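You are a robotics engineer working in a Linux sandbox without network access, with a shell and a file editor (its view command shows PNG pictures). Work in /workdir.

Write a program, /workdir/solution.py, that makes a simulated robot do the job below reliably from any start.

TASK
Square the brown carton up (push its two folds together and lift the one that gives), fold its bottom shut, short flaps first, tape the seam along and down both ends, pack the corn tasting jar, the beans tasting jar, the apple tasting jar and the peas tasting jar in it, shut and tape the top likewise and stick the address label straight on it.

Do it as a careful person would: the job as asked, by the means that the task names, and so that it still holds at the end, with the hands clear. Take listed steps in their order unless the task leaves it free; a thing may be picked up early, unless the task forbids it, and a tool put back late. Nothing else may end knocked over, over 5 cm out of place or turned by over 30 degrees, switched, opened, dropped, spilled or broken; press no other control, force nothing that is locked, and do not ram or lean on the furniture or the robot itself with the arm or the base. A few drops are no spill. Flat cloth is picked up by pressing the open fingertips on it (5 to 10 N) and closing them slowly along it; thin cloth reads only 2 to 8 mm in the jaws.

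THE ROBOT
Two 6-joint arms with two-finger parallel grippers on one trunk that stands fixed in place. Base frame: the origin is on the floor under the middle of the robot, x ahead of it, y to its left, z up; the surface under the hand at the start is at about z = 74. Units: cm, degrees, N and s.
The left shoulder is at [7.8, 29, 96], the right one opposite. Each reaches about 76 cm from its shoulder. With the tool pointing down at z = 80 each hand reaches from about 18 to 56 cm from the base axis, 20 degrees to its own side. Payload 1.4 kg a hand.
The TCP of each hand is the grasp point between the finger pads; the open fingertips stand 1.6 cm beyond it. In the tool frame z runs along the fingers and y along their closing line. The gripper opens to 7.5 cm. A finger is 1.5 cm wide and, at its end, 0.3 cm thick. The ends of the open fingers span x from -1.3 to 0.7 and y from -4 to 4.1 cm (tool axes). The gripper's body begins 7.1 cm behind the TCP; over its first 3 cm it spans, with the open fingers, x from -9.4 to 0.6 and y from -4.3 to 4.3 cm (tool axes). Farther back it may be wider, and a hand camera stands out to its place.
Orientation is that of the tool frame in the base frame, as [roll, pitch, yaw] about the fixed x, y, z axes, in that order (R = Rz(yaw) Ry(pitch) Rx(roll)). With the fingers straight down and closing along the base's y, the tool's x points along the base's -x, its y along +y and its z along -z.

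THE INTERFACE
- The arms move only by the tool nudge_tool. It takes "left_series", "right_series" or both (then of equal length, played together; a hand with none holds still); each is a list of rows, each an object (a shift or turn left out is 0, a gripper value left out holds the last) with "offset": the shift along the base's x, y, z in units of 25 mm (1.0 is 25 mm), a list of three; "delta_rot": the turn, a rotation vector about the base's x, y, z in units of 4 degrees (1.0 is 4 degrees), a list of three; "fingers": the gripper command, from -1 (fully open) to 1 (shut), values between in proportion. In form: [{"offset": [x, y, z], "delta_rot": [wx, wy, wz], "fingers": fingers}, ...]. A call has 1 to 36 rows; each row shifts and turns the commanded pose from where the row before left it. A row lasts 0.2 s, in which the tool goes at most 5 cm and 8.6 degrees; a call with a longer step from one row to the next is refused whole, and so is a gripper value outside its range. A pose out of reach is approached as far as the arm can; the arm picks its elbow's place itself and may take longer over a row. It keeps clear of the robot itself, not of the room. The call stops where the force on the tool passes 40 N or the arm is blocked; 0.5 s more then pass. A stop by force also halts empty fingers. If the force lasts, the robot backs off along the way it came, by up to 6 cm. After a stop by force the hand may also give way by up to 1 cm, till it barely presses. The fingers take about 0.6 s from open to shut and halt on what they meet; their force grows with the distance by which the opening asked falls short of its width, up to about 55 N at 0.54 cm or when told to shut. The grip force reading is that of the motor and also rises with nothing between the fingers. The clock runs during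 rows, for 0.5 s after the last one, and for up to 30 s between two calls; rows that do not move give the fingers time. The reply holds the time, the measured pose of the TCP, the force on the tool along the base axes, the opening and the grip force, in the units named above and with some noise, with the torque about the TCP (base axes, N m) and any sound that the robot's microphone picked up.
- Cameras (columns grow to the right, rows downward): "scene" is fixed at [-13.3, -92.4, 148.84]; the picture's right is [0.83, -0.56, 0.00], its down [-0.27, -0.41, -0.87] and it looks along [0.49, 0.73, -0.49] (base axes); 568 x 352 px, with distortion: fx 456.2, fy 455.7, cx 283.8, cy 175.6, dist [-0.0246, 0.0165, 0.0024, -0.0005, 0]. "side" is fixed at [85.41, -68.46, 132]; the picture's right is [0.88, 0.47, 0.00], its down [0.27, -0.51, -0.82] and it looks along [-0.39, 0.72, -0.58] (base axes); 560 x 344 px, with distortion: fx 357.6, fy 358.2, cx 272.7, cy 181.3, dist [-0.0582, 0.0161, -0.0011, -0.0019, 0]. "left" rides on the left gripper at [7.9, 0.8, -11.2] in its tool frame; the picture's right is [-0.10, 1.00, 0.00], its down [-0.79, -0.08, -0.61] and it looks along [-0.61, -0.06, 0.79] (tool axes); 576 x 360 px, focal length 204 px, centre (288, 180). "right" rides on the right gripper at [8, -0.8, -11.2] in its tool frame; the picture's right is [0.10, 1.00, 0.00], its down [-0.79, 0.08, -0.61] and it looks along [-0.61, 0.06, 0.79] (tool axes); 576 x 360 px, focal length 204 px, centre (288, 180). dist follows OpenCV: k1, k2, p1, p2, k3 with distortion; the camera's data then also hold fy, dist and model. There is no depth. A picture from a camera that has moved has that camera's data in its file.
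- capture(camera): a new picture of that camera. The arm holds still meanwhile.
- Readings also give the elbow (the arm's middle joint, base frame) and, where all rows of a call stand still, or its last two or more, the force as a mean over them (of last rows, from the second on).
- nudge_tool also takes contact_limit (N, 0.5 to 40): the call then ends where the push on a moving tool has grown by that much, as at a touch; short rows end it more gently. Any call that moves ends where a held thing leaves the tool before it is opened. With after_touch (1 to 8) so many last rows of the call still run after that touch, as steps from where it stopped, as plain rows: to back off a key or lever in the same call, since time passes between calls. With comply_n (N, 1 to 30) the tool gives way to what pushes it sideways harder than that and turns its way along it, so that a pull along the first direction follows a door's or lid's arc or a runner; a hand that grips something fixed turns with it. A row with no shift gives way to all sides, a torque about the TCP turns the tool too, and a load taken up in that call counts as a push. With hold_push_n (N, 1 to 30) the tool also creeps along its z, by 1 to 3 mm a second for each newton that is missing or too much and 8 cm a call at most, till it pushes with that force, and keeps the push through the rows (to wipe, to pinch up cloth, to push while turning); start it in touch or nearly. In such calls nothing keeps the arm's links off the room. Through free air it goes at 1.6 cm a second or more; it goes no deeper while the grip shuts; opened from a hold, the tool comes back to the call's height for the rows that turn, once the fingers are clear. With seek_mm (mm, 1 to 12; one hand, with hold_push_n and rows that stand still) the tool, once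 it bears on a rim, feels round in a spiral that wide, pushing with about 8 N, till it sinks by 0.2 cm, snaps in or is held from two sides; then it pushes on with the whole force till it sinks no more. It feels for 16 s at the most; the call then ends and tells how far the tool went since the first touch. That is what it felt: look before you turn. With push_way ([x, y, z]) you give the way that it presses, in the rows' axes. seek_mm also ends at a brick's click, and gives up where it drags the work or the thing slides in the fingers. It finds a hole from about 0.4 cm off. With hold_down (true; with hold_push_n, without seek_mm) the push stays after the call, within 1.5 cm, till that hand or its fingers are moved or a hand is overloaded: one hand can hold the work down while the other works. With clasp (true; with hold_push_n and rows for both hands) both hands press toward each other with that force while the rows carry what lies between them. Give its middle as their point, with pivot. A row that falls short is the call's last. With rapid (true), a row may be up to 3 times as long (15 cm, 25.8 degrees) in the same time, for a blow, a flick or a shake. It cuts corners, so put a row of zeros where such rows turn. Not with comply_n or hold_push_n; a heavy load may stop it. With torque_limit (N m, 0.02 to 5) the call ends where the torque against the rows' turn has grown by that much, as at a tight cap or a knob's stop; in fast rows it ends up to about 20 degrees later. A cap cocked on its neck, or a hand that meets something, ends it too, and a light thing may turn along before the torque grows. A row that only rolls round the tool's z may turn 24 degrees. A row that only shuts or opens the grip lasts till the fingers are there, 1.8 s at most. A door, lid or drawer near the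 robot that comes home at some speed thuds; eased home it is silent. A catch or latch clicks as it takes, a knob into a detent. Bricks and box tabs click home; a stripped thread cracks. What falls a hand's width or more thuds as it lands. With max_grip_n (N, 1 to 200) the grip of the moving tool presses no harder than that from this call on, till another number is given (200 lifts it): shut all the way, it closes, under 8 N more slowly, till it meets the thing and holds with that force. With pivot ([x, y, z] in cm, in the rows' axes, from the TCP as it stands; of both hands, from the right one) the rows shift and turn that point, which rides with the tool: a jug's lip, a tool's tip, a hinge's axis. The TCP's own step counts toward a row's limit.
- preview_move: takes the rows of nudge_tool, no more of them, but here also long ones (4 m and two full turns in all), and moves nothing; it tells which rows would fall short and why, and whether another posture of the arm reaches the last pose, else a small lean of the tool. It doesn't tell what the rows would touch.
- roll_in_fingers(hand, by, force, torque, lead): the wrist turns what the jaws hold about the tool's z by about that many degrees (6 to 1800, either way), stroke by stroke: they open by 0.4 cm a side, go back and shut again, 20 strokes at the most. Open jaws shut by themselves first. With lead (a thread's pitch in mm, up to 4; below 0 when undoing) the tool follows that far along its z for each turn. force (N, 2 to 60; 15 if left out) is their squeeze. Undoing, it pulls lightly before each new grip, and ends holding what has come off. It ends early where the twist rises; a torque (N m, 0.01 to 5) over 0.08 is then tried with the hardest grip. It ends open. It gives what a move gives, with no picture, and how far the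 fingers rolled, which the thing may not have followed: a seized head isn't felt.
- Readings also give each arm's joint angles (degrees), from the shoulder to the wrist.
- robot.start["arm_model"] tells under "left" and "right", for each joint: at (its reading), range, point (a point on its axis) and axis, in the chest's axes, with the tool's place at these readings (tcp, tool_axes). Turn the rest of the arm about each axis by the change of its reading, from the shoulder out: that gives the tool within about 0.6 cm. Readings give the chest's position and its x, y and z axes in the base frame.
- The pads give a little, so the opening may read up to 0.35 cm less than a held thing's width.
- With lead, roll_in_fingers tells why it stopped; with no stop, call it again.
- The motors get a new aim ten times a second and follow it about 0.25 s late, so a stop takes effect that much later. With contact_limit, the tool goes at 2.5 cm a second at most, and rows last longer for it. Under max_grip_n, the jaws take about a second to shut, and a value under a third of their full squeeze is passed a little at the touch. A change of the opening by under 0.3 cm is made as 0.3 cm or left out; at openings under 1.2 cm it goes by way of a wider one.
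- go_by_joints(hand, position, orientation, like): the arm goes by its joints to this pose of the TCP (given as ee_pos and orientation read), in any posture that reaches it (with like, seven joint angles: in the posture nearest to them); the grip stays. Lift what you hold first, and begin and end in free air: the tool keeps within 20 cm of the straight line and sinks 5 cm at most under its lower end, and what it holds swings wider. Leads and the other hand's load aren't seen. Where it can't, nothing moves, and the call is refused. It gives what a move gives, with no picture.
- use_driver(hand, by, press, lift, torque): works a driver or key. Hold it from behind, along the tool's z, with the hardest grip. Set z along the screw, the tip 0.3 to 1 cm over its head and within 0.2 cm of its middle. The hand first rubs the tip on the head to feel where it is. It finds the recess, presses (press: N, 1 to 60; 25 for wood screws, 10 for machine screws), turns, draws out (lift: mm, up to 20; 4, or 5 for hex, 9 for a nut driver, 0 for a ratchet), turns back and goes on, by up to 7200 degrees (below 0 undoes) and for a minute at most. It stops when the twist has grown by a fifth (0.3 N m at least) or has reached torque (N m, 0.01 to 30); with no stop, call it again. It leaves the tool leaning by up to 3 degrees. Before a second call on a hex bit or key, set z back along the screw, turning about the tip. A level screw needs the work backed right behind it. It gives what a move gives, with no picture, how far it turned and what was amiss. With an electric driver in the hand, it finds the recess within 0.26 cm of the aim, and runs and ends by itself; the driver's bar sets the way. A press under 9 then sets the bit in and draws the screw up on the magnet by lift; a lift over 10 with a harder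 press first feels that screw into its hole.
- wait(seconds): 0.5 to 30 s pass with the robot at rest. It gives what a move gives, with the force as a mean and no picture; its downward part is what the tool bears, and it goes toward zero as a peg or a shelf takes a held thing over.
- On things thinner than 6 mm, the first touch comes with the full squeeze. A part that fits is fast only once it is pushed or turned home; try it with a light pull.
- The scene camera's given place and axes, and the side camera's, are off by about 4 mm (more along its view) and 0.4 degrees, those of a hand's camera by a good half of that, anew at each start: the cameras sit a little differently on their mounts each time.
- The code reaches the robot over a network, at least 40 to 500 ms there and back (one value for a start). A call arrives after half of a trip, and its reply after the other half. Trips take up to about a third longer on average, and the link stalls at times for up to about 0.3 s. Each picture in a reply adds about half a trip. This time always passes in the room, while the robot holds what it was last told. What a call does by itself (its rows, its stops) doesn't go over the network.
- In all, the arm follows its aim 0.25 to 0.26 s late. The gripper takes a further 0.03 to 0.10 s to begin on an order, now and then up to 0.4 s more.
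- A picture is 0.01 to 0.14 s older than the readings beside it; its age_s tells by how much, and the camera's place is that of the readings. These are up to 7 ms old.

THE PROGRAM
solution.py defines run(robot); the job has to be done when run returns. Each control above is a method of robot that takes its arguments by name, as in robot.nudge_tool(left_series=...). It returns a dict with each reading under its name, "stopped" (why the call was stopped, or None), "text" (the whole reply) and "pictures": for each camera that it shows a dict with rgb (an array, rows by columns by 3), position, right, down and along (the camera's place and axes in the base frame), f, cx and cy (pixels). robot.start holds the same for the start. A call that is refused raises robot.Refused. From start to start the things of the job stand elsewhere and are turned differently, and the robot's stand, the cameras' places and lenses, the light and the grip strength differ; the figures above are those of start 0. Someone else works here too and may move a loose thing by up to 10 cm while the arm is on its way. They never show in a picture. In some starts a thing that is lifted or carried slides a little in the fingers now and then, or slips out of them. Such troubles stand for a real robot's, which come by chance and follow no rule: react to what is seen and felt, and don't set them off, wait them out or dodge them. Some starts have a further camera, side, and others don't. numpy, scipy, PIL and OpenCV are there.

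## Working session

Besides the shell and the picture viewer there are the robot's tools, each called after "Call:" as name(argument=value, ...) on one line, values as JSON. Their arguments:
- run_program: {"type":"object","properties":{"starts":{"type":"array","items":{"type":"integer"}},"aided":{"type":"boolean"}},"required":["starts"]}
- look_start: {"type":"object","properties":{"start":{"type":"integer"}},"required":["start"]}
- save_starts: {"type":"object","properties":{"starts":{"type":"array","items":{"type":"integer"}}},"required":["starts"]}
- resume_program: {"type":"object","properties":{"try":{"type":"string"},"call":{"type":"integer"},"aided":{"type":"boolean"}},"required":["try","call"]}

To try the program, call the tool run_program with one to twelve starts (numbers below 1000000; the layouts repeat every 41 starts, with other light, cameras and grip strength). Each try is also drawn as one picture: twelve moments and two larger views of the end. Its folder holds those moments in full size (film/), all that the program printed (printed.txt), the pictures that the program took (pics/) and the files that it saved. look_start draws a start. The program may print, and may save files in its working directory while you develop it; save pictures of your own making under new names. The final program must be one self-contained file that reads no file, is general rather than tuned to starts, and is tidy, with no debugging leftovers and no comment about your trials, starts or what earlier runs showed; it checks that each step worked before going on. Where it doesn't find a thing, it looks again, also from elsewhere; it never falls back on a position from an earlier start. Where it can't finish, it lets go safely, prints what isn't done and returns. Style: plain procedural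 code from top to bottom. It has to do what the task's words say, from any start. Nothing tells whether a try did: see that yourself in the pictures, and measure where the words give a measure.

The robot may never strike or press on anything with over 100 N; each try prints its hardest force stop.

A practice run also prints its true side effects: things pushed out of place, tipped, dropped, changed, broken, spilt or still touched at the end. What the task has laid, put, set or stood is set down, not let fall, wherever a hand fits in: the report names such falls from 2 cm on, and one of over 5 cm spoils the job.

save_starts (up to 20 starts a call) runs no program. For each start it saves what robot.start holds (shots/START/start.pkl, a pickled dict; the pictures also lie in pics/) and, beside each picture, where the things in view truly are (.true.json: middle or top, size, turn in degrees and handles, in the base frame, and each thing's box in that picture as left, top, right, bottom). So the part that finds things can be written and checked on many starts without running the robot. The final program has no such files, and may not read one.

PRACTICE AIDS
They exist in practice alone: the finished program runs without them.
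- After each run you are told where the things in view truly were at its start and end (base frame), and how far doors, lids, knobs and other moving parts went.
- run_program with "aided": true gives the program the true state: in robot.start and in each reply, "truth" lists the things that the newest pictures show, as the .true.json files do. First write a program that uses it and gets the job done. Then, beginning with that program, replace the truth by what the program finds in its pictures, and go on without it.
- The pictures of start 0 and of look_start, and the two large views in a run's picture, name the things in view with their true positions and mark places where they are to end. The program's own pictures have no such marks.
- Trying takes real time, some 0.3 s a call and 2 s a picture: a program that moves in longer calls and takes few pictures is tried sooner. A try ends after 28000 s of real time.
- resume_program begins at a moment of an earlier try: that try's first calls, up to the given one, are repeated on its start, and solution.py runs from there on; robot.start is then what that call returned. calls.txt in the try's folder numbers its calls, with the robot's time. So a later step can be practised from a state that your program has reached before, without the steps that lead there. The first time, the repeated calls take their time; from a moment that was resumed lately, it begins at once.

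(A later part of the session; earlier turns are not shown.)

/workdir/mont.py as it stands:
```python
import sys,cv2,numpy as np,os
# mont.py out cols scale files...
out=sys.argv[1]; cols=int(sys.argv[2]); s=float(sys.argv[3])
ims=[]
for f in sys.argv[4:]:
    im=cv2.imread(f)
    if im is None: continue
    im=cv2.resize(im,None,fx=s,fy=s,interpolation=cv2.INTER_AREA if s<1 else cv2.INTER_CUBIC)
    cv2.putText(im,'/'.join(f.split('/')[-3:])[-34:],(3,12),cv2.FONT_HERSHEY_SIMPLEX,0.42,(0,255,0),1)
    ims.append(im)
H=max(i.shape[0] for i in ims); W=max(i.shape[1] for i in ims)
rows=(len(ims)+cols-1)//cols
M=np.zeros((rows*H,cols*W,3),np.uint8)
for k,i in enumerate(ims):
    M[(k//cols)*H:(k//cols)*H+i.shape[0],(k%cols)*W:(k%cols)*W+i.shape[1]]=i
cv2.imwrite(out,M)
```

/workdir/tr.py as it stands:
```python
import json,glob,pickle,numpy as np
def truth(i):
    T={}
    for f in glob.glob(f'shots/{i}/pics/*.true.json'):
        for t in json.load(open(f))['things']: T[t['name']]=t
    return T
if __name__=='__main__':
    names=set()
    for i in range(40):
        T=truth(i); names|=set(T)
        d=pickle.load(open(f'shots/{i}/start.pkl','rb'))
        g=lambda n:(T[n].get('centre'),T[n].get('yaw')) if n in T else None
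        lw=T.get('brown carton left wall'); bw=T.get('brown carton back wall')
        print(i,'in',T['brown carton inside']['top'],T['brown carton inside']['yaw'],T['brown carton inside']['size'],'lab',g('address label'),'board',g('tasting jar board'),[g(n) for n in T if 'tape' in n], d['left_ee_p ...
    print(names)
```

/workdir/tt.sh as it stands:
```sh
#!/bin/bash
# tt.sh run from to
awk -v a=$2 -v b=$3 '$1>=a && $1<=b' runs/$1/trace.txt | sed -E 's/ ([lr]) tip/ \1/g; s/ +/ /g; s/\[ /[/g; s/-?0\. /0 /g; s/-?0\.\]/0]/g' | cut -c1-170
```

```bash
cd /workdir && cat src/p4_find.py
```

```text
# ---------------------------------------------------------------- finding the things

# Joint angles from which the hands' cameras cover the table with the wrists turned every way.
SURVEY = {
    'left': [(5, 5, 100, 80, 80, 35), (45, 50, 55, 60, 100, 80), (75, -5, 120, 10, 120, 90),
             (60, 5, 130, 60, 125, -50), (40, 15, 130, -25, 95, -70), (5, 0, 120, 10, 55, -90),
             (70, 50, 45, 55, 110, -95), (65, 50, 50, 70, 130, -90), (45, 40, 70, 70, 120, -90),
             (25, 30, 90, 82, 95, -50)],
    'right': [(-25, 0, 125, 50, 55, -50), (-15, 20, 70, 70, 90, -85), (15, 25, 115, 65, 130, -55),
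              (35, 35, 75, 80, 130, -80), (60, 0, 95, 80, 115, -105), (60, 30, 110, -20, 125, -95),
              (40, 25, 120, -40, 125, 100), (40, 45, 70, 45, 55, 105), (45, 35, 85, 75, 70, 100),
              (-15, 15, 105, 70, 65, 95)]}
GRAIN = 0.4     # of the grids on which things are searched for


def plan_view(views, middle, reach):
    """A grid on the level round the middle, and the median tone that the views show there, less the table's."""
    axes = [np.arange(-r, r, GRAIN) for r in np.broadcast_to(reach, 2)]
    grid = middle + np.stack(np.meshgrid(*axes, 0, indexing='ij'), -1)[:, :, 0]
    layers = []
    for view in views:
        pixels, ahead = project(view, grid), depth(view, grid)
        seen = (ahead > 3) & (sample(view['clear'], pixels) > 990) & (unit(view['at'] - grid)[..., 2] > 0.4)
        layers.append(np.where(seen[..., None], sample(view['tone'], pixels) - LINK['wood'][view['camera']], 99))
    layers = np.sort(layers, axis=0)
    count = (layers < 99).sum(0, keepdims=True)
    median = sum(np.take_along_axis(layers, k // 2, 0)[0] for k in (np.maximum(count - 1, 0), count)) / 2
    return grid, np.where(count[0] > 0, median, 0)


def learn_wood(views):
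    """Notes the tone that the table has in each camera."""
    LINK['wood'] = {camera: np.zeros(3) for camera in FAULT}
    for camera in LINK['cameras']:
        tone = plan_view([v for v in views if v['camera'] == camera], np.array([50, -10, TABLE]), (18, 50))[1]
        tone = tone[tone.any(-1)]
        redness = np.argsort(tone[:, 1])
        LINK['wood'][camera] = np.median(tone[redness[len(tone) // 2:]], axis=0)


def within(u, v, half_u, half_v):
    return (np.abs(u) < half_u) & (np.abs(v) < half_v)


def carton_shape(shear, flaps):
    """The carton about its middle, its long side along x; the flaps' folds are given for +z, then for -z."""
    a, b = 9.5 * X, 6.75 * heading(shear)
    corners, edges, faces = [a - b, a + b, b - a, -a - b, a - b], [], []
    for k, (p, q) in enumerate(zip(corners, corners[1:])):
        along, half, count = unit(q - p), HINGE[k % 2], 5 + 2 * (k % 2)
        out = np.cross(along, Z)
        faces.append([p + 0.175 * out - half * Z, q - p, 2 * half * Z])
        edges += [pieces([c + 0.35 * out - half * Z, c + 0.35 * out + half * Z], 3) for c in (p, q)]
        for up, fold in ((Z, flaps[k] * DEG), (-Z, flaps[k + 4] * DEG)):
            reach, skin = FLAP * (np.cos(fold) * up - np.sin(fold) * out), 0.175 * (np.cos(fold) * out + np.sin(fold) * up)
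            ends = np.array([p + 0.15 * along, q - 0.15 * along]) + 0.175 * out + half * up
            rim = np.array([ends[0], ends[0] + reach, ends[1] + reach, ends[1]])
            faces.append([ends[0], ends[1] - ends[0], reach])
            edges += [pieces(rim + skin, [3, count, 3]), pieces(rim - skin, [3, count, 3]), pieces(ends + skin, count)]
    return np.concatenate(edges), np.array(faces)


Kind = namedtuple('Kind', 'height sign pattern reach yaws shape boxes')
KINDS = {
    'flat carton': Kind(
        75.0, lambda light, red, yellow: np.interp(red, [-0.9, -0.45, -0.1], [0, 1, -0.5]) * (light > -0.4),
        lambda u, v: (within(u, v, 16.4, 11.2), within(u, v, 18.4, 13.2)), 23, range(-160, 20, 4),
        placed(carton_shape(2, np.zeros(8)), 74.585 * Z, spin(X, 90)), [((0, 0, 74.6), (16.5, 11.4, 0.6))]),
    'board': Kind(
        74.8, lambda light, red, yellow: np.clip(-red, 0.4, 0.9) * (light > -0.6),
        lambda u, v: (within(u, v, 9, 8.5), within(u, v, 11, 10.5)), 16, range(0, 180, 5),
        block((0, 0, 74.4), (9, 8.5, 0.4)), [((0, 0, 74.4), (9, 8.5, 0.4))]),
    'jar': Kind(
        81.0, lambda light, red, yellow: 0.5 * np.clip(light, -0.2, 1) - yellow,
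        lambda u, v: (np.hypot(u, v) < 1.8, np.abs(np.hypot(u, v) - 2.5) < 0.4), 4, [0],
        joined([ring(81 * Z, 1.75), ring(81 * Z, 2.15), ring(80.8 * Z, 2.5)]), [((0, 0, 77.5), (2.5, 2.5, 3.5))]),
    'label': Kind(
        81.5, lambda light, red, yellow: light,
        lambda u, v: (within(u, v, 5, 3), within(u - 3, v, 5.5, 5.8)), 11, range(-60, 61, 5),
        joined([block((0, 0, 81.5), (5, 3, 0.01)), block((3.55, 0, 77.6), (5.5, 6, 3.6))]),
        [((3.3, 0, 77.7), (5.9, 6, 3.75))]),
    'gun': Kind(
        78.8, lambda light, red, yellow: np.clip(red - yellow, 0.3, 1.3),
        lambda u, v: ((np.hypot(u - 3.9, v - 1) < 3.5) | within(u + 9, v + 1.9, 5.5, 1),
                      (np.hypot(u - 3.9, v - 1) < 6.5) | within(u + 9, v + 1.9, 8, 4)), 19, range(-60, 61, 4),
        joined([ring((3.7, 0.9, 79.2), 3.82), ring((3.7, 0.9, 79.2), 5.53), block((-8.8, -1.85, 76.3), (6.45, 1, 2))]),
        [((3.9, 1, 76.9), (5.3, 5.3, 2.9)), ((11, -3, 76.9), (4.4, 3.3, 2.9)), ((-8, -1.9, 76), (7.4, 1.3, 2.2))]),
    'corner': Kind(
        TABLE, lambda light, red, yellow: np.clip(red, -0.6, 0),
        lambda u, v: (within(u - 20, v + 2, 20, 2) | within(u - 2, v + 30, 2, 30),
                      within(u - 18, v, 22, 4) | within(u, v + 28, 4, 32)), 61, range(-14, 15, 2),
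        (pieces([(40, 0, TABLE), (0, 0, TABLE), (0, -100, TABLE)], [8, 25]), np.zeros((0, 3, 3))), []),
}


def shape_at(kind, place):
    return placed(KINDS[kind].shape, level(place, 0), spin(Z, place[2]))


def search(views, kind, middle, reach, taken=()):
    """Roughly where (x, y, yaw) near the middle the sign of this kind of thing stands out most in its pattern."""
    height, sign, pattern, size, yaws = KINDS[kind][:5]
    grid, tone = plan_view(views, level(middle, height), np.add(reach, size))
    values, rim = sign(*np.moveaxis(tone, -1, 0)).astype(np.float32), int(size / GRAIN)
    cells = grid[:2 * rim + 1, :2 * rim + 1] - grid[rim, rim]
    places = grid[rim:-rim, rim:-rim, :2].reshape(-1, 2)
    barred = sum(norm(places - place[:2]) < 4 for place in taken)
    found = []
    for yaw in yaws:
        inside, around = pattern(cells @ heading(yaw), cells @ heading(yaw + 90))
        around = around & ~inside
        weights = (inside / inside.sum() - around / around.sum()).astype(np.float32)
        match = cv2.matchTemplate(values, weights, cv2.TM_CCORR).ravel() - 9 * barred
        found.append((match.max(), *places[match.argmax()], yaw))
    return np.array(max(found)[1:])


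def settle(views, kind, place):
    """Exactly where it lies, and how well its edges agree."""
    spread = [0.6, 0.6, 0 if kind == 'jar' else 3]
    turns = (0, 180) if kind == 'flat carton' else (0,)
    return max((fit(views, lambda x: shape_at(kind, x), place + turn * Z, spread, (1, 0.3)) for turn in turns),
               key=lambda result: result[1])


def locate(views, kind, middle, reach, taken=(), tries=3):
    """The best fitting of the likeliest few places, and its score."""
    taken, found = list(taken), []
    for _ in range(tries):
        taken.append(search(views, kind, middle, reach, taken))
        found.append(settle(views, kind, taken[-1]))
        if found[-1][1] > 0.36:
            break
    return max(found, key=lambda result: result[1])


def calibrate(views, matches, things):
    """Refines the faults by the edges of things (kind, place) whose sizes and heights are known."""
    def middles(x):
        return np.concatenate([shape_at(kind, place)[0].mean(1) for (kind, _), place in zip(things, x.reshape(-1, 3))])

    def misfit(x):
        points = middles(x)
        off = [(dot(project(v, points[seen]), normal) - found) / v['focus'][0] / DEG for v, seen, normal, found in marks]
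        return np.concatenate([mismatch(views, matches)] + off)

    x = np.concatenate([place for _, place in things])
    for span, tolerances in ((8, (0.8, 0.5, 0.3, 0.3)), (4, (0.3, 0.2, 0.15, 0.15)), (3, (0.15, 0.12, 0.12, 0.12))):
        shape = joined([shape_at(kind, place) for (kind, _), place in zip(things, x.reshape(-1, 3))])
        marks, offsets = [], np.arange(-span, span + 1)
        for view in views:
            seen, normal, strength = profiles(view, shape, span)
            peak = offsets[np.argmax(strength * np.exp(-(offsets / span) ** 2), axis=1)]
            strength = strength * (np.abs(offsets - peak[:, None]) < 2) + 1e-9
            found = dot(project(view, shape[0][seen].mean(1)), normal) + strength @ offsets / strength.sum(1)
            sharp = strength.max(1) > 0.2
            marks.append((view, seen[sharp], normal[sharp], found[sharp]))
        x = adjust(views, misfit, tolerances, x, [1, 1, 3] * len(things))
    return x.reshape(-1, 3)


def placard_box(views, matches):
    """The leaning placard at the back of the table, from the spots on it that two pictures show."""
    at, (a, b) = sight_lines(views, matches)
    across = np.cross(b, np.cross(a, b))
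    spots = at[0] + a * (dot(at[1] - at[0], across) / (dot(a, across) + 1e-9))[:, None] - TABLE * Z
    sure = (np.abs(mismatch(views, matches)) < 0.15) & (norm(across) > 0.15)
    spots = spots[sure & (np.abs(spots - [80, -20, 17]) < [32, 45, 11]).all(1)]
    need(len(spots) > 10, 'the back of the table is not seen')
    found = []
    for yaw in range(-45, 46):
        local = spots @ spin(Z, yaw) @ spin(Y, 31)
        close = np.exp(-((local[:, :1] - local[:, 0]) / 0.6) ** 2)
        found.append((close.sum(1).max(), yaw, local[close[close.sum(1).argmax()] > 0.2]))
    _, yaw, local = max(found)
    axes, (low, high) = spin(Z, yaw) @ spin(Y, 31), np.percentile(local[:, 1], [2, 98])
    plane = np.median(local[:, 0])
    middle = [plane + 3, (low + high) / 2, plane * np.tan(31 * DEG) + 15]
    return box(axes @ middle + TABLE * Z, [3, max(22.5, 41 - (high - low) / 2), 16], axes)


def survey():
    SOLID['table'] = [box([60, 0, TABLE - 10], [60, 120, 10])]
    SOLID['wall'] = [box([50, 48, 100], [80, 10, 60])]
    SOLID['unknown'] = [box([60, 0, 78], [60, 120, 5]), box([80, 0, 90], [22, 120, 18])]
    views = []
    park('right')
    for hand in HANDS:
        for q in SURVEY[hand]:
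            travel(hand, way_at(hand, np.array(q, float), WIDE))
            views.append(look(hand))
        park(hand)
    del SOLID['unknown']
    return views + fixed_views()


def kind_of(name):
    return 'jar' if name in JARS else name


def note(name, place):
    axes = spin(Z, place[2])
    PLACE[name] = np.array(place, float)
    SOLID[name] = [box(level(place, 0) + axes @ middle, half, axes) for middle, half in KINDS[kind_of(name)].boxes]


def name_jars(views, places):
    """The places in the order of JARS: peas are greenest, beans reddest, and corn is yellower than apple."""
    tones = [plan_view(views, level(place, TABLE + 2.5), 1.4)[1].mean((0, 1)) for place in places]
    peas, *rest, beans = sorted(range(4), key=lambda k: tones[k][1])
    apple, corn = sorted(rest, key=lambda k: tones[k][2])
    return [places[k] for k in (corn, beans, apple, peas)]


def find_things(views):
    matches = match_features(views)
    adjust(views, lambda _: mismatch(views, matches), (3, 3, 2, 1.5, 1, 0.7, 0.5, 0.35, 0.25, 0.2) + (0.15,) * 5)
    learn_wood(views)
    things = []
    for kind, middle, reach in (('corner', (23, 54), 20), ('flat carton', (43, -18), 24), ('label', (54, 12), 22),
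                                ('gun', (45, -48), 19), ('board', (37, 16), (16, 22))):
        place, score = locate(views, kind, middle, reach)
        need(score > 0.25 or kind in ('corner', 'board'), 'the %s is not found' % kind)
        things.append((kind, place))
    board, jars = things[-1][1], []
    for _ in JARS:
        place, score = locate(views, 'jar', board, 15, jars, tries=6)
        need(score > 0.2, 'a jar is not found')
        jars.append(place)
    corner, *places = calibrate(views, matches, things + [('jar', place) for place in name_jars(views, jars)])
    for name, place in zip(('flat carton', 'label', 'gun', 'board') + JARS, places):
        note(name, place)
    PLACE['corner'], axes = corner, spin(Z, corner[2])
    SOLID['wall'] = [box(level(corner, 100) + 9 * axes[:, 1], [100, 10, 60], axes)]
    SOLID['placard'] = [placard_box(views, matches)]


def on_table(points):
    """How far the points lie behind the table's front edge."""
    return (points - level(PLACE['corner'], 0)) @ heading(PLACE['corner'][2])


def glance(hand, target, far=28, turn=0):
    """A picture of the target from the hand's camera, from a place so far off and turned round it."""
    ahead, now = bearing(target - SHOULDER[hand]) + turn, AIM[hand]

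    def plan(side, slope, roll):
        R = tool(ahead + side, 72 - slope, roll)
        return [way(target - R @ ([7.9, 0, -11.2] + far * spin(Y, -22) @ Z), R, now.gap if hand in HELD else WIDE)]

    def cost(side, slope, roll):
        return (abs(side) + abs(slope - 55) + abs(roll) / 2) / 100

    best, _ = choose(hand, plan, product((-40, -20, 0, 20, 40), (30, 42, 55, 68), (-40, 0, 40)), solids(), cost,
                     enough=3, other=[AIM[OTHER[hand]]])
    travel(hand, plan(*best)[0])
    return look(hand)


def look_again(name, hand):
    """Finds a thing anew, first from where the hand is, and returns how far it has moved."""
    kind, before = kind_of(name), PLACE[name]
    taken = [PLACE[jar] for jar in JARS if jar != name and jar in PLACE and kind == 'jar']
    views = [look(hand)] + (fixed_views() if kind == 'flat carton' else [])
    for turn in (0, 35, -35, None):
        place, score = settle(views, kind, before)
        if score < 0.36:
            place, score = locate(views, kind, before, 13, taken)
        if score > (0.34 if turn == 0 else 0.28):
            note(name, place)
            return norm((place - before) * [1, 1, 0.2])
        need(turn is not None, 'the %s is lost from sight' % kind)
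        views = [glance(hand, level(before, KINDS[kind].height), 32, turn)] + (fixed_views() if turn == 0 else views)


def approach(hand, plan, moved):
    """Goes to the first waypoint of the plan till a look from there shows its thing unmoved; returns the plan."""
    for _ in range(4):
        travel(hand, plan()[0])
        if moved() < 1.5:
            ways = plan()
            travel(hand, ways[0])
            return ways
    need(False, 'a thing does not stay where it is')


# How the carton may stand: its tilt, the height of its middle and the fold of the flaps at its other end.
STANCES = {'lying': (spin(X, 90), 81.1, 0), 'on legs': (np.eye(3), 85.35, 0),
           'on end': (spin(Y, -90), 83.85, 90), 'upright': (np.eye(3), 78.7, 90)}


def carton_frame(state=None, stance=None):
    """The carton's middle and axes; x runs along its long side, z out of the end that is being worked on."""
    state, stance = CARTON['state'] if state is None else state, stance or CARTON['stance']
    tilt, height, _ = STANCES[stance]
    sunk = 6.75 * (1 - np.sin(state[3] * DEG)) * (stance == 'lying')
    return level(state, height - sunk), spin(Z, state[2]) @ tilt


def carton_model(state):
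    return placed(carton_shape(state[3], np.r_[state[4:], [STANCES[CARTON['stance']][2]] * 4]), *carton_frame(state))


def carton_boxes(state):
    return [box(corner + (a + b) / 2, [norm(a) / 2, norm(b) / 2, 0.2], unit(np.array([a, b, np.cross(a, b)])).T)
            for corner, a, b in carton_model(np.asarray(state, float))[1]]


def note_carton(state, stance=None):
    CARTON.update(state=np.array(state, float), stance=stance or CARTON['stance'])
    SOLID['carton'] = carton_boxes(CARTON['state'])


def see_carton(hand, loose=1.0, folds=6, views=None):
    """Measures the carton, which may be loose cm and its folds so many degrees off; returns how far it has moved."""
    before = CARTON['state']
    spread = np.r_[loose, loose, 4 * loose, 2 + 2 * loose, np.broadcast_to(folds, 4)]
    views = views or [glance(hand, carton_frame()[0])] + fixed_views()
    for turn in (40, -40, None):
        state, score = fit(views, carton_model, before, spread)
        if score < 0.38:
            starts = [before + np.r_[r * heading(a), np.zeros(5)] for r in (4, 9) for a in range(0, 360, 360 // (r + 2))]
            rough = [fit(views, carton_model, start, np.r_[2, 2, 10, 3, spread[4:] / 2], (1, 0.3)) for start in starts]
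            other = fit(views, carton_model, max(rough, key=lambda result: result[1])[0], spread)
            state, score = other if other[1] > score else (state, score)
        if score > 0.34:
            note_carton(state)
            return norm(state[:2] - before[:2]) + abs(state[2] - before[2]) / 6
        need(turn is not None, 'the carton is not as it should be')
        views = views + [glance(hand, carton_frame()[0], 32, turn)]


def connect(robot):
    LINK.update(robot=robot, now=robot.start, cameras=list(robot.start['pictures']))
    for hand in HANDS:
        take_as_aim(hand)
```

```bash
cd /workdir && cat mock.py tmp/t.py; ./tt.sh 079_start9 46 100; echo; ./tt.sh 078_start0 55 80
```

```text
from dev import *
class Mock:
    def __init__(s,start=0):
        d=pickle.load(open('/workdir/shots/%d/start.pkl'%start,'rb')); s.start=d; s.t=0; s.n=0; s.stop=0.3; s.w={h:7.5 for h in HANDS}
        s.P={h:(np.array(d[h+'_ee_pos']),Rotation.from_euler('xyz',d[h+'_orientation'],degrees=True)) for h in HANDS}
    def reply(s):
        r={'stopped':None,'text':'','clock':s.t}
        for h in HANDS: r.update({h+'_ee_pos':s.P[h][0],h+'_orientation':s.P[h][1].as_euler('xyz',degrees=True),h+'_grip_width':s.w[h],h+'_force':[0,0,0],h+'_wrist_torque':[0,0,0],h+'_grip_force':0})
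        return r
    def nudge_tool(s,**kw):
        s.n+=1
        for h in HANDS:
            for row in kw.get(h+'_series',[]):
                assert norm(np.array(row['offset']))<=2 and norm(np.array(row['delta_rot']))<=2.15 and len(kw[h+'_series'])<=36
                s.P[h]=(s.P[h][0]+2.5*np.array(row['offset']),Rotation.from_rotvec(4*np.array(row['delta_rot']),degrees=True)*s.P[h][1]); s.w[h]=max((1-row['fingers'])*3.75,s.stop)
        for h in HANDS:
            if h+'_series' in kw and AIM[h].push.any():
                q=joints_for(h,*SENT[h])[0]-SERVO_GIVE*joint_torques(h,commanded(h,AIM[h])[1],AIM[h].push); p,R=frames(h,q)[:2]; s.P[h]=(p,Rotation.from_matrix(R))
            elif h+'_series' in kw: s.P[h]=(SENT[h][0],Rotation.from_matrix(SENT[h][1]))
        s.t+=0.7+0.2*max(len(kw.get(h+'_series',[])) for h in HANDS); return s.reply()
    def wait(s,seconds): s.t+=seconds; return s.reply()
    def capture(s,camera): return {'pictures':s.start['pictures']}
from tr import truth
def scene(s):
    "the things of a layout, from the saved truth"
    for d in (AIM,HELD,PLACE,SOLID,CARTON): d.clear()
    connect(Mock(s)); P=true_places({k.replace('brown carton ',''):t for k,t in truth(s).items()}); R=pickle.load(open('/workdir/tmp/rooms.pkl','rb'))[s]
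    P.setdefault('gun',R['gun'])
    for j in JARS: P.setdefault(j,P['board'])
    for n,p in P.items(): note(n,p)
    c=PLACE['corner']=R['corner']; A=spin(Z,c[2]); SOLID['table']=[box([60,0,64],[60,120,10])]; SOLID['wall']=[box(level(c,100)+9*A[:,1],[100,10,60],A)]
    B=A@spin(Y,31); SOLID['placard']=[box(np.maximum(level(c,74)+A@[45,-67,0],[63,-99,0])+B@[3,0,15],[3,23,16],B)]
    for h in HANDS: 
        w=way_at(h,PARK[h],7.5); LINK['robot'].P[h]=(w.p,Rotation.from_matrix(w.R)); LINK['now']=LINK['robot'].reply(); take_as_aim(h)
def blind():
    job.look=lambda c:None; job.look_again=lambda *a:0; job.locate=lambda v,k,p,*a,**kw:(p,1)
    def see(hand,loose=1,folds=6,views=None):
        if not views: glance(hand,carton_frame()[0])
        return 0
    job.norm_=job.norm
    job.see_carton=see; c0=job.choose
    def ch(*a,**k):
        r=c0(*a,**k); CH[sys._getframe(1).f_code.co_name+':%d'%sys._getframe(1).f_lineno+a[0][0]]=r; return r
    job.choose=ch
CH={}
import sys; sys.path.insert(0,'/workdir')
from mock import *
blind()
for s in map(int,sys.argv[1:]) if sys.argv[1:] else range(40):
    scene(s); CH.clear(); p=PLACE['flat carton']; t=time.time(); e=''
    try: square_up(); stand_up('on legs')
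    except RuntimeError as x: e=str(x)+str([f.name+':%d'%f.lineno for f in traceback.extract_tb(x.__traceback__)[1:-1]])
    print(s,(PLACE['flat carton']-p).round().astype(int),'%ds'%(time.time()-t),*['%s%s%.1f'%(k[:3],str(v[0]).replace(' ',''),v[1]) for k,v in CH.items() if v[1]<1.2],e,end='\n' if e else '| ')
47 travel r[29.1 -29.5 80.7] d[0 -0.1 0.1] F[0 0 0] T[0 0 0] w4.0
48 travel l[44.4 1.2 78.9] d[-0.3 0.2 0 ] F[2 -2 -1] T[0 0 0] w0.0
51 settle flat carton 3 [36.4 -14.8 -117.2] 0.44
52 travel r[29.1 -29.5 80.7] d[0 -0.1 0.1] F[0 0 0] T[0 0 0] w4.0
53 raise_walls l[44.3 0.6 74.1] d[-0.1 0.2 0.2] F[3 1 10] T[0 0.1 0 ] w0.0 r[29.6 -28.6 74.9] d[0.1 0 0.2] F[-1 -4 14] T[-0.2 0.1 0 ] w4.0
54 raise_walls r[29.4 -28.5 75.4] d[0 0.2 -0.1] F[0 0 -1] T[0 0 0] w4.0
55 raise_walls l[44.3 0.6 74.1] d[-0.1 0.3 0.1] F[3 10 9] T[0 0 0] w0.0 r[30.3 -26.7 75.5] d[-0.1 0.2 0.1] F[-5 -6 0] T[-0.1 0.1 0 ] w4.1
56 raise_walls l[44.3 0.7 74. ] d[0 0.5 0.1] F[9 22 15] T[0.1 -0.1 0 ] w0.0 r[30.3 -26.6 76.9] d[-0.3 -0.1 -0.2] F[-6 -17 1] T[-0.3 0.2 0 ] w4.2
57 raise_walls l[44.3 0.7 74. ] d[-0.1 0.3 0.1] F[2 6 6] T[0.1 0 0 ] w0.0 r[31.7 -24.2 83.4] d[-0.1 -0.1 -0.3] F[-3 -5 2] T[-0.2 0 0 ] w4.0
58 raise_walls l[43. -2.4 74.1] d[0.4 0.7 0.2] F[3 7 4] T[0.1 0 0 ] w0.0 r[34. -19.9 87.9] d[-0.3 -0.5 -0.5] F[-2 -3 4] T[-0.1 0 0 ] w4.0
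59 overbend l[43.9 -0.2 81.3] d[0.2 1. -0.6] F[2 1 -2] T[0 0 0] w0.0
60 travel l[32.7 27.7 96.2] d[0.2 -0.3 0.1] F[0 -1 0] T[0 0 0] w0.0
61 overbend r[39.8 -9.2 83.4] d[0.6 0.5 -0.7] F[-1 -1 1] T[0 0 0] w4.0
62 overbend r[34.2 -19.4 93. ] d[0 0.2 -0.1] F[0 0 0] T[0 0 0] w4.0
63 travel r[32.3 -15.2 92.9] d[0 0 0.1] F[-1 0 -1] T[0 0 0] w7.5
67 travel r[34.7 -20.2 95.9] d[0 0.2 -0.1] F[-1 0 0] T[0 0 0] w7.5
69 travel r[29.1 -10.5 96.1] d[0 0 0.1] F[0 1 0] T[0 0 0] w7.5

55 raise_walls l[53.1 -1.7 73.8] d[-0.5 0.6 -0.1] F[-3 11 7] T[0 0 0] w0.0 r[54.4 -32.4 75.4] d[-0.2 0.5 -0.1] F[-2 -4 0] T[-0.2 0 -0.1] w4.0
56 raise_walls l[52.9 -1.6 73.7] d[-0.7 0.9 -0.2] F[-3 19 6] T[0.2 0 0 ] w0.0 r[54.5 -32.3 76.8] d[-0.1 0.3 -0.3] F[0 -16 0] T[-0.3 -0.1 0 ] w4.1
57 raise_walls l[53.1 -1.7 73.7] d[-0.5 0.6 -0.2] F[-5 9 8] T[0.1 0 0.1] w0.0 r[54.7 -31.4 83. ] d[0.2 -1.4 -0.6] F[2 -10 1] T[-0.2 0 0 ] w4.1
58 raise_walls l[53.2 -1.8 73.8] d[-0.4 0.4 -0.1] F[1 1 7] T[0.1 0 0 ] w0.0 r[54.3 -33. 75.5] d[-0.3 0.1 0 ] F[0 0 -1] T[0 0 0] w4.0
59 raise_walls l[53.5 -2. 79.8] d[-0.1 0 -0.1] F[-1 0 -1] T[0 0 0] w0.0 r[54.6 -34.8 80.5] d[-0.1 -0.1 -0.3] F[-1 1 0] T[0 0 0] w4.0
60 travel r[54.6 -35.2 80.8] d[-0.1 0 0.1] F[-1 1 0] T[0 0 0] w4.0
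61 travel l[53.4 -1.2 78.9] d[-0.1 -0.1 0 ] F[4 -2 0] T[0 0 0.1] w0.0
64 settle flat carton 3 [54.2 -18.8 -87.5] 0.40
65 travel r[54.6 -35.2 80.8] d[-0.1 0 0.1] F[-1 0 1] T[0 0 0] w4.0
66 raise_walls l[53.2 -1.5 73.8] d[-0.4 0.1 -0.1] F[0 1 6] T[0 0 0] w0.0 r[54.5 -34.3 74.9] d[-0.2 -0.1 0.2] F[0 -3 10] T[-0.2 0 0 ] w4.0
67 raise_walls r[54.4 -34.3 75.1] d[-0.2 0 -0.2] F[0 0 -1] T[0 0 0] w4.0
68 raise_walls l[53. -1.4 73.7] d[-0.6 0.5 -0.2] F[-3 10 6] T[0.1 0.1 0 ] w0.0 r[54.4 -32.1 75.3] d[-0.2 0.5 0 ] F[-4 -6 0] T[-0.1 0 0 ] w4.0
69 raise_walls l[52.9 -1.3 73.7] d[-0.7 0.8 -0.2] F[3 17 8] T[0.2 0.1 -0.1] w0.0 r[54.4 -32. 76.5] d[-0.2 0.3 -0.5] F[2 -16 0] T[-0.3 -0.1 -0.1] w4.1
70 raise_walls l[53. -1.4 73.7] d[-0.6 0.5 -0.2] F[-3 9 8] T[0.1 0 0 ] w0.0 r[54.2 -29.5 83.3] d[-0.3 0 -0.3] F[3 -6 2] T[-0.2 0 0 ] w4.0
71 raise_walls l[53.1 -1.5 73.8] d[-0.5 0.4 -0.1] F[-1 8 5] T[-0.7 0 0 ] w0.0 r[54. -19.9 88.3] d[-0.2 -2.5 0.4] F[-3 -10 18] T[0.3 0.1 0.1] w3.9
72 overbend l[53.4 0.4 81.8] d[-0.1 0.1 -0.1] F[4 -1 0] T[0 0 0] w0.0
73 travel l[33.9 27.2 96. ] d[-0.1 0 0 ] F[1 0 0] T[0 0 0] w0.0
74 overbend r[53.2 -11.4 83.4] d[-0.9 2.2 1.5] F[-9 0 32] T[0.3 0.1 0.1] w4.1
75 overbend r[54.4 -24.6 90.8] d[-0.2 0.1 -0.2] F[-2 0 -2] T[0 0 0] w4.0
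76 travel r[48. -19.8 92.8] d[0 0 -0.1] F[2 1 1] T[0 0 0] w7.5
```

```bash
cd /workdir && ./tt.sh 079_start21 46 135 | grep -v travel | sed -E 's/ T\[[^]]*\]//g; s/ w[0-9.]+//g' | head -48
```

```text
53 settle flat carton 3 [44.2 -30.7 -123.2] 0.50
55 slide_flat l[46.6 -21.9 75.9] d[0 -0.1 0.3] F[0 1 2] r[34.4 -40.1 75.7] d[-0.1 0.1 0.1] F[0 0 0]
56 slide_flat l[35.5 -23.3 75.7] d[0 -0.2 0.1] F[0 1 0] r[44.6 -42.7 75.7] d[-0.2 0.4 0.1] F[-1 1 0]
57 slide_flat l[35.4 -23.2 80.7] d[0 -0.1 -0.2] F[0 -1 -1] r[44.8 -42.8 80.9] d[0 0.2 0 ] F[0 1 -1]
60 settle flat carton 3 [42.6 -28.6 -71.1] 0.43
67 settle flat carton 3 [42.6 -28.6 -71.1] 0.47
69 slide_flat l[35.2 -16.4 75.8] d[0 -0.1 0.2] F[0 0 1] r[47.4 -36.4 75.8] d[-0.1 0 0.2] F[-1 0 2]
70 slide_flat l[33.5 -18.3 75.6] d[0.1 0.2 0 ] F[1 -1 -2] r[47.9 -37. 75.7] d[0.2 0.3 0.1] F[-1 0 1]
71 slide_flat l[33.4 -18.5 80.9] d[0 0.1 -0.1] F[2 -2 0] r[47.5 -37.1 80.8] d[-0.1 0.2 -0.1] F[-1 0 -1]
74 settle flat carton 3 [42.5 -29.4 -65.1] 0.45
79 settle flat carton 3 [42.5 -29.1 -65.3] 0.45
81 raise_walls l[35.3 -13.2 74.3] d[-0.2 0.1 0.3] F[-4 4 12] r[48.8 -43.2 75.4] d[0 0 0.7] F[1 -4 14]
82 raise_walls r[48.7 -43.1 75.8] d[-0.1 0.1 -0.1] F[2 -1 0]
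83 raise_walls l[35. -13. 74.2] d[-0.5 0.3 0.2] F[-7 10 10] r[47.9 -41.8 75.6] d[-0.1 -0.4 -0.2] F[3 -10 3]
84 raise_walls l[34.4 -12.8 74. ] d[-1.1 0.7 0 ] F[-10 19 3] r[48. -41.8 76.6] d[0.2 -0.8 -0.9] F[8 -20 1]
85 raise_walls l[35.4 -13.1 74.4] d[-0.1 0.1 0.4] F[-3 1 11] r[47.9 -41.7 75.8] d[-0.1 -0.2 -0.1] F[3 -3 -1]
86 raise_walls l[35.5 -13.4 79.9] d[0 0 -0.1] F[2 -3 0] r[48.7 -43.2 80.9] d[-0.1 0 0.1] F[-3 2 0]
91 settle flat carton 3 [42.3 -28.1 -66.5] 0.44
96 settle flat carton 3 [42.3 -28.1 -66.5] 0.45
98 raise_walls l[35.4 -11.9 74.3] d[-0.2 0.3 0.3] F[-4 4 15] r[48.3 -42.2 75.4] d[0 0.1 0.7] F[-2 -1 12]
99 raise_walls r[48.2 -42. 75.7] d[-0.1 0.3 -0.1] F[0 0 -1]
100 raise_walls l[34.9 -11.8 74.2] d[-0.6 0.2 0.2] F[-4 8 6] r[47.7 -40.7 75.4] d[0.3 -0.4 -0.3] F[4 -8 2]
101 raise_walls l[34.4 -11.5 74. ] d[-1.1 0.7 0 ] F[-10 20 4] r[47.7 -40.7 76.5] d[0.5 -0.7 -0.8] F[8 -20 1]
102 raise_walls l[35.4 -11.9 74.3] d[-0.1 0 0.3] F[-3 5 9] r[47.4 -40.7 75.7] d[-0.1 -0.3 0 ] F[-1 1 1]
103 raise_walls l[35.5 -12.1 80 ] d[-0.1 0.1 0.1] F[1 -2 -2] r[48.1 -42.3 80.8] d[-0.2 0 0 ] F[-2 2 0]
108 settle flat carton 3 [41.2 -27.3 -70.1] 0.46
115 settle flat carton 3 [41.1 -27.4 -70.6] 0.46
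117 slide_flat l[33.5 -15.3 76. ] d[-0.1 -0.1 0.4] F[2 -3 -1] r[47.4 -38.8 75.8] d[0 0 0.2] F[0 0 1]
118 slide_flat l[29.7 -16.4 75.6] d[0.1 -0.2 0 ] F[1 0 0] r[49.1 -35.9 75.6] d[0 -0.4 0 ] F[0 0 0]
119 slide_flat l[29.6 -16.1 80.8] d[0.1 0.1 -0.1] F[0 0 0] r[48.9 -35.5 80.7] d[-0.1 0.1 -0.2] F[0 0 -2]
122 settle flat carton 3 [40.5 -27. -59.2] 0.45
127 settle flat carton 3 [40.5 -26.9 -59.2] 0.44
129 raise_walls l[29.2 -13.4 75.8] d[0 0 0] F[7 2 8] r[48.2 -40.2 75.5] d[0 0 0] F[-1 0 2]
```

```bash
cd /workdir && ls runs/079_start21/film | tr '\n' ' '; python3 mont.py tmp/a.png 3 0.6 $(ls runs/079_start21/film/* | sed -n '3,8p')
```

```text
00_0s.png 01_22s.png 02_40s.png 03_63s.png 04_86s.png 05_101s.png 06_126s.png 07_138s.png 08_157s.png 09_179s.png 10_227s.png 11_237s.png 
```

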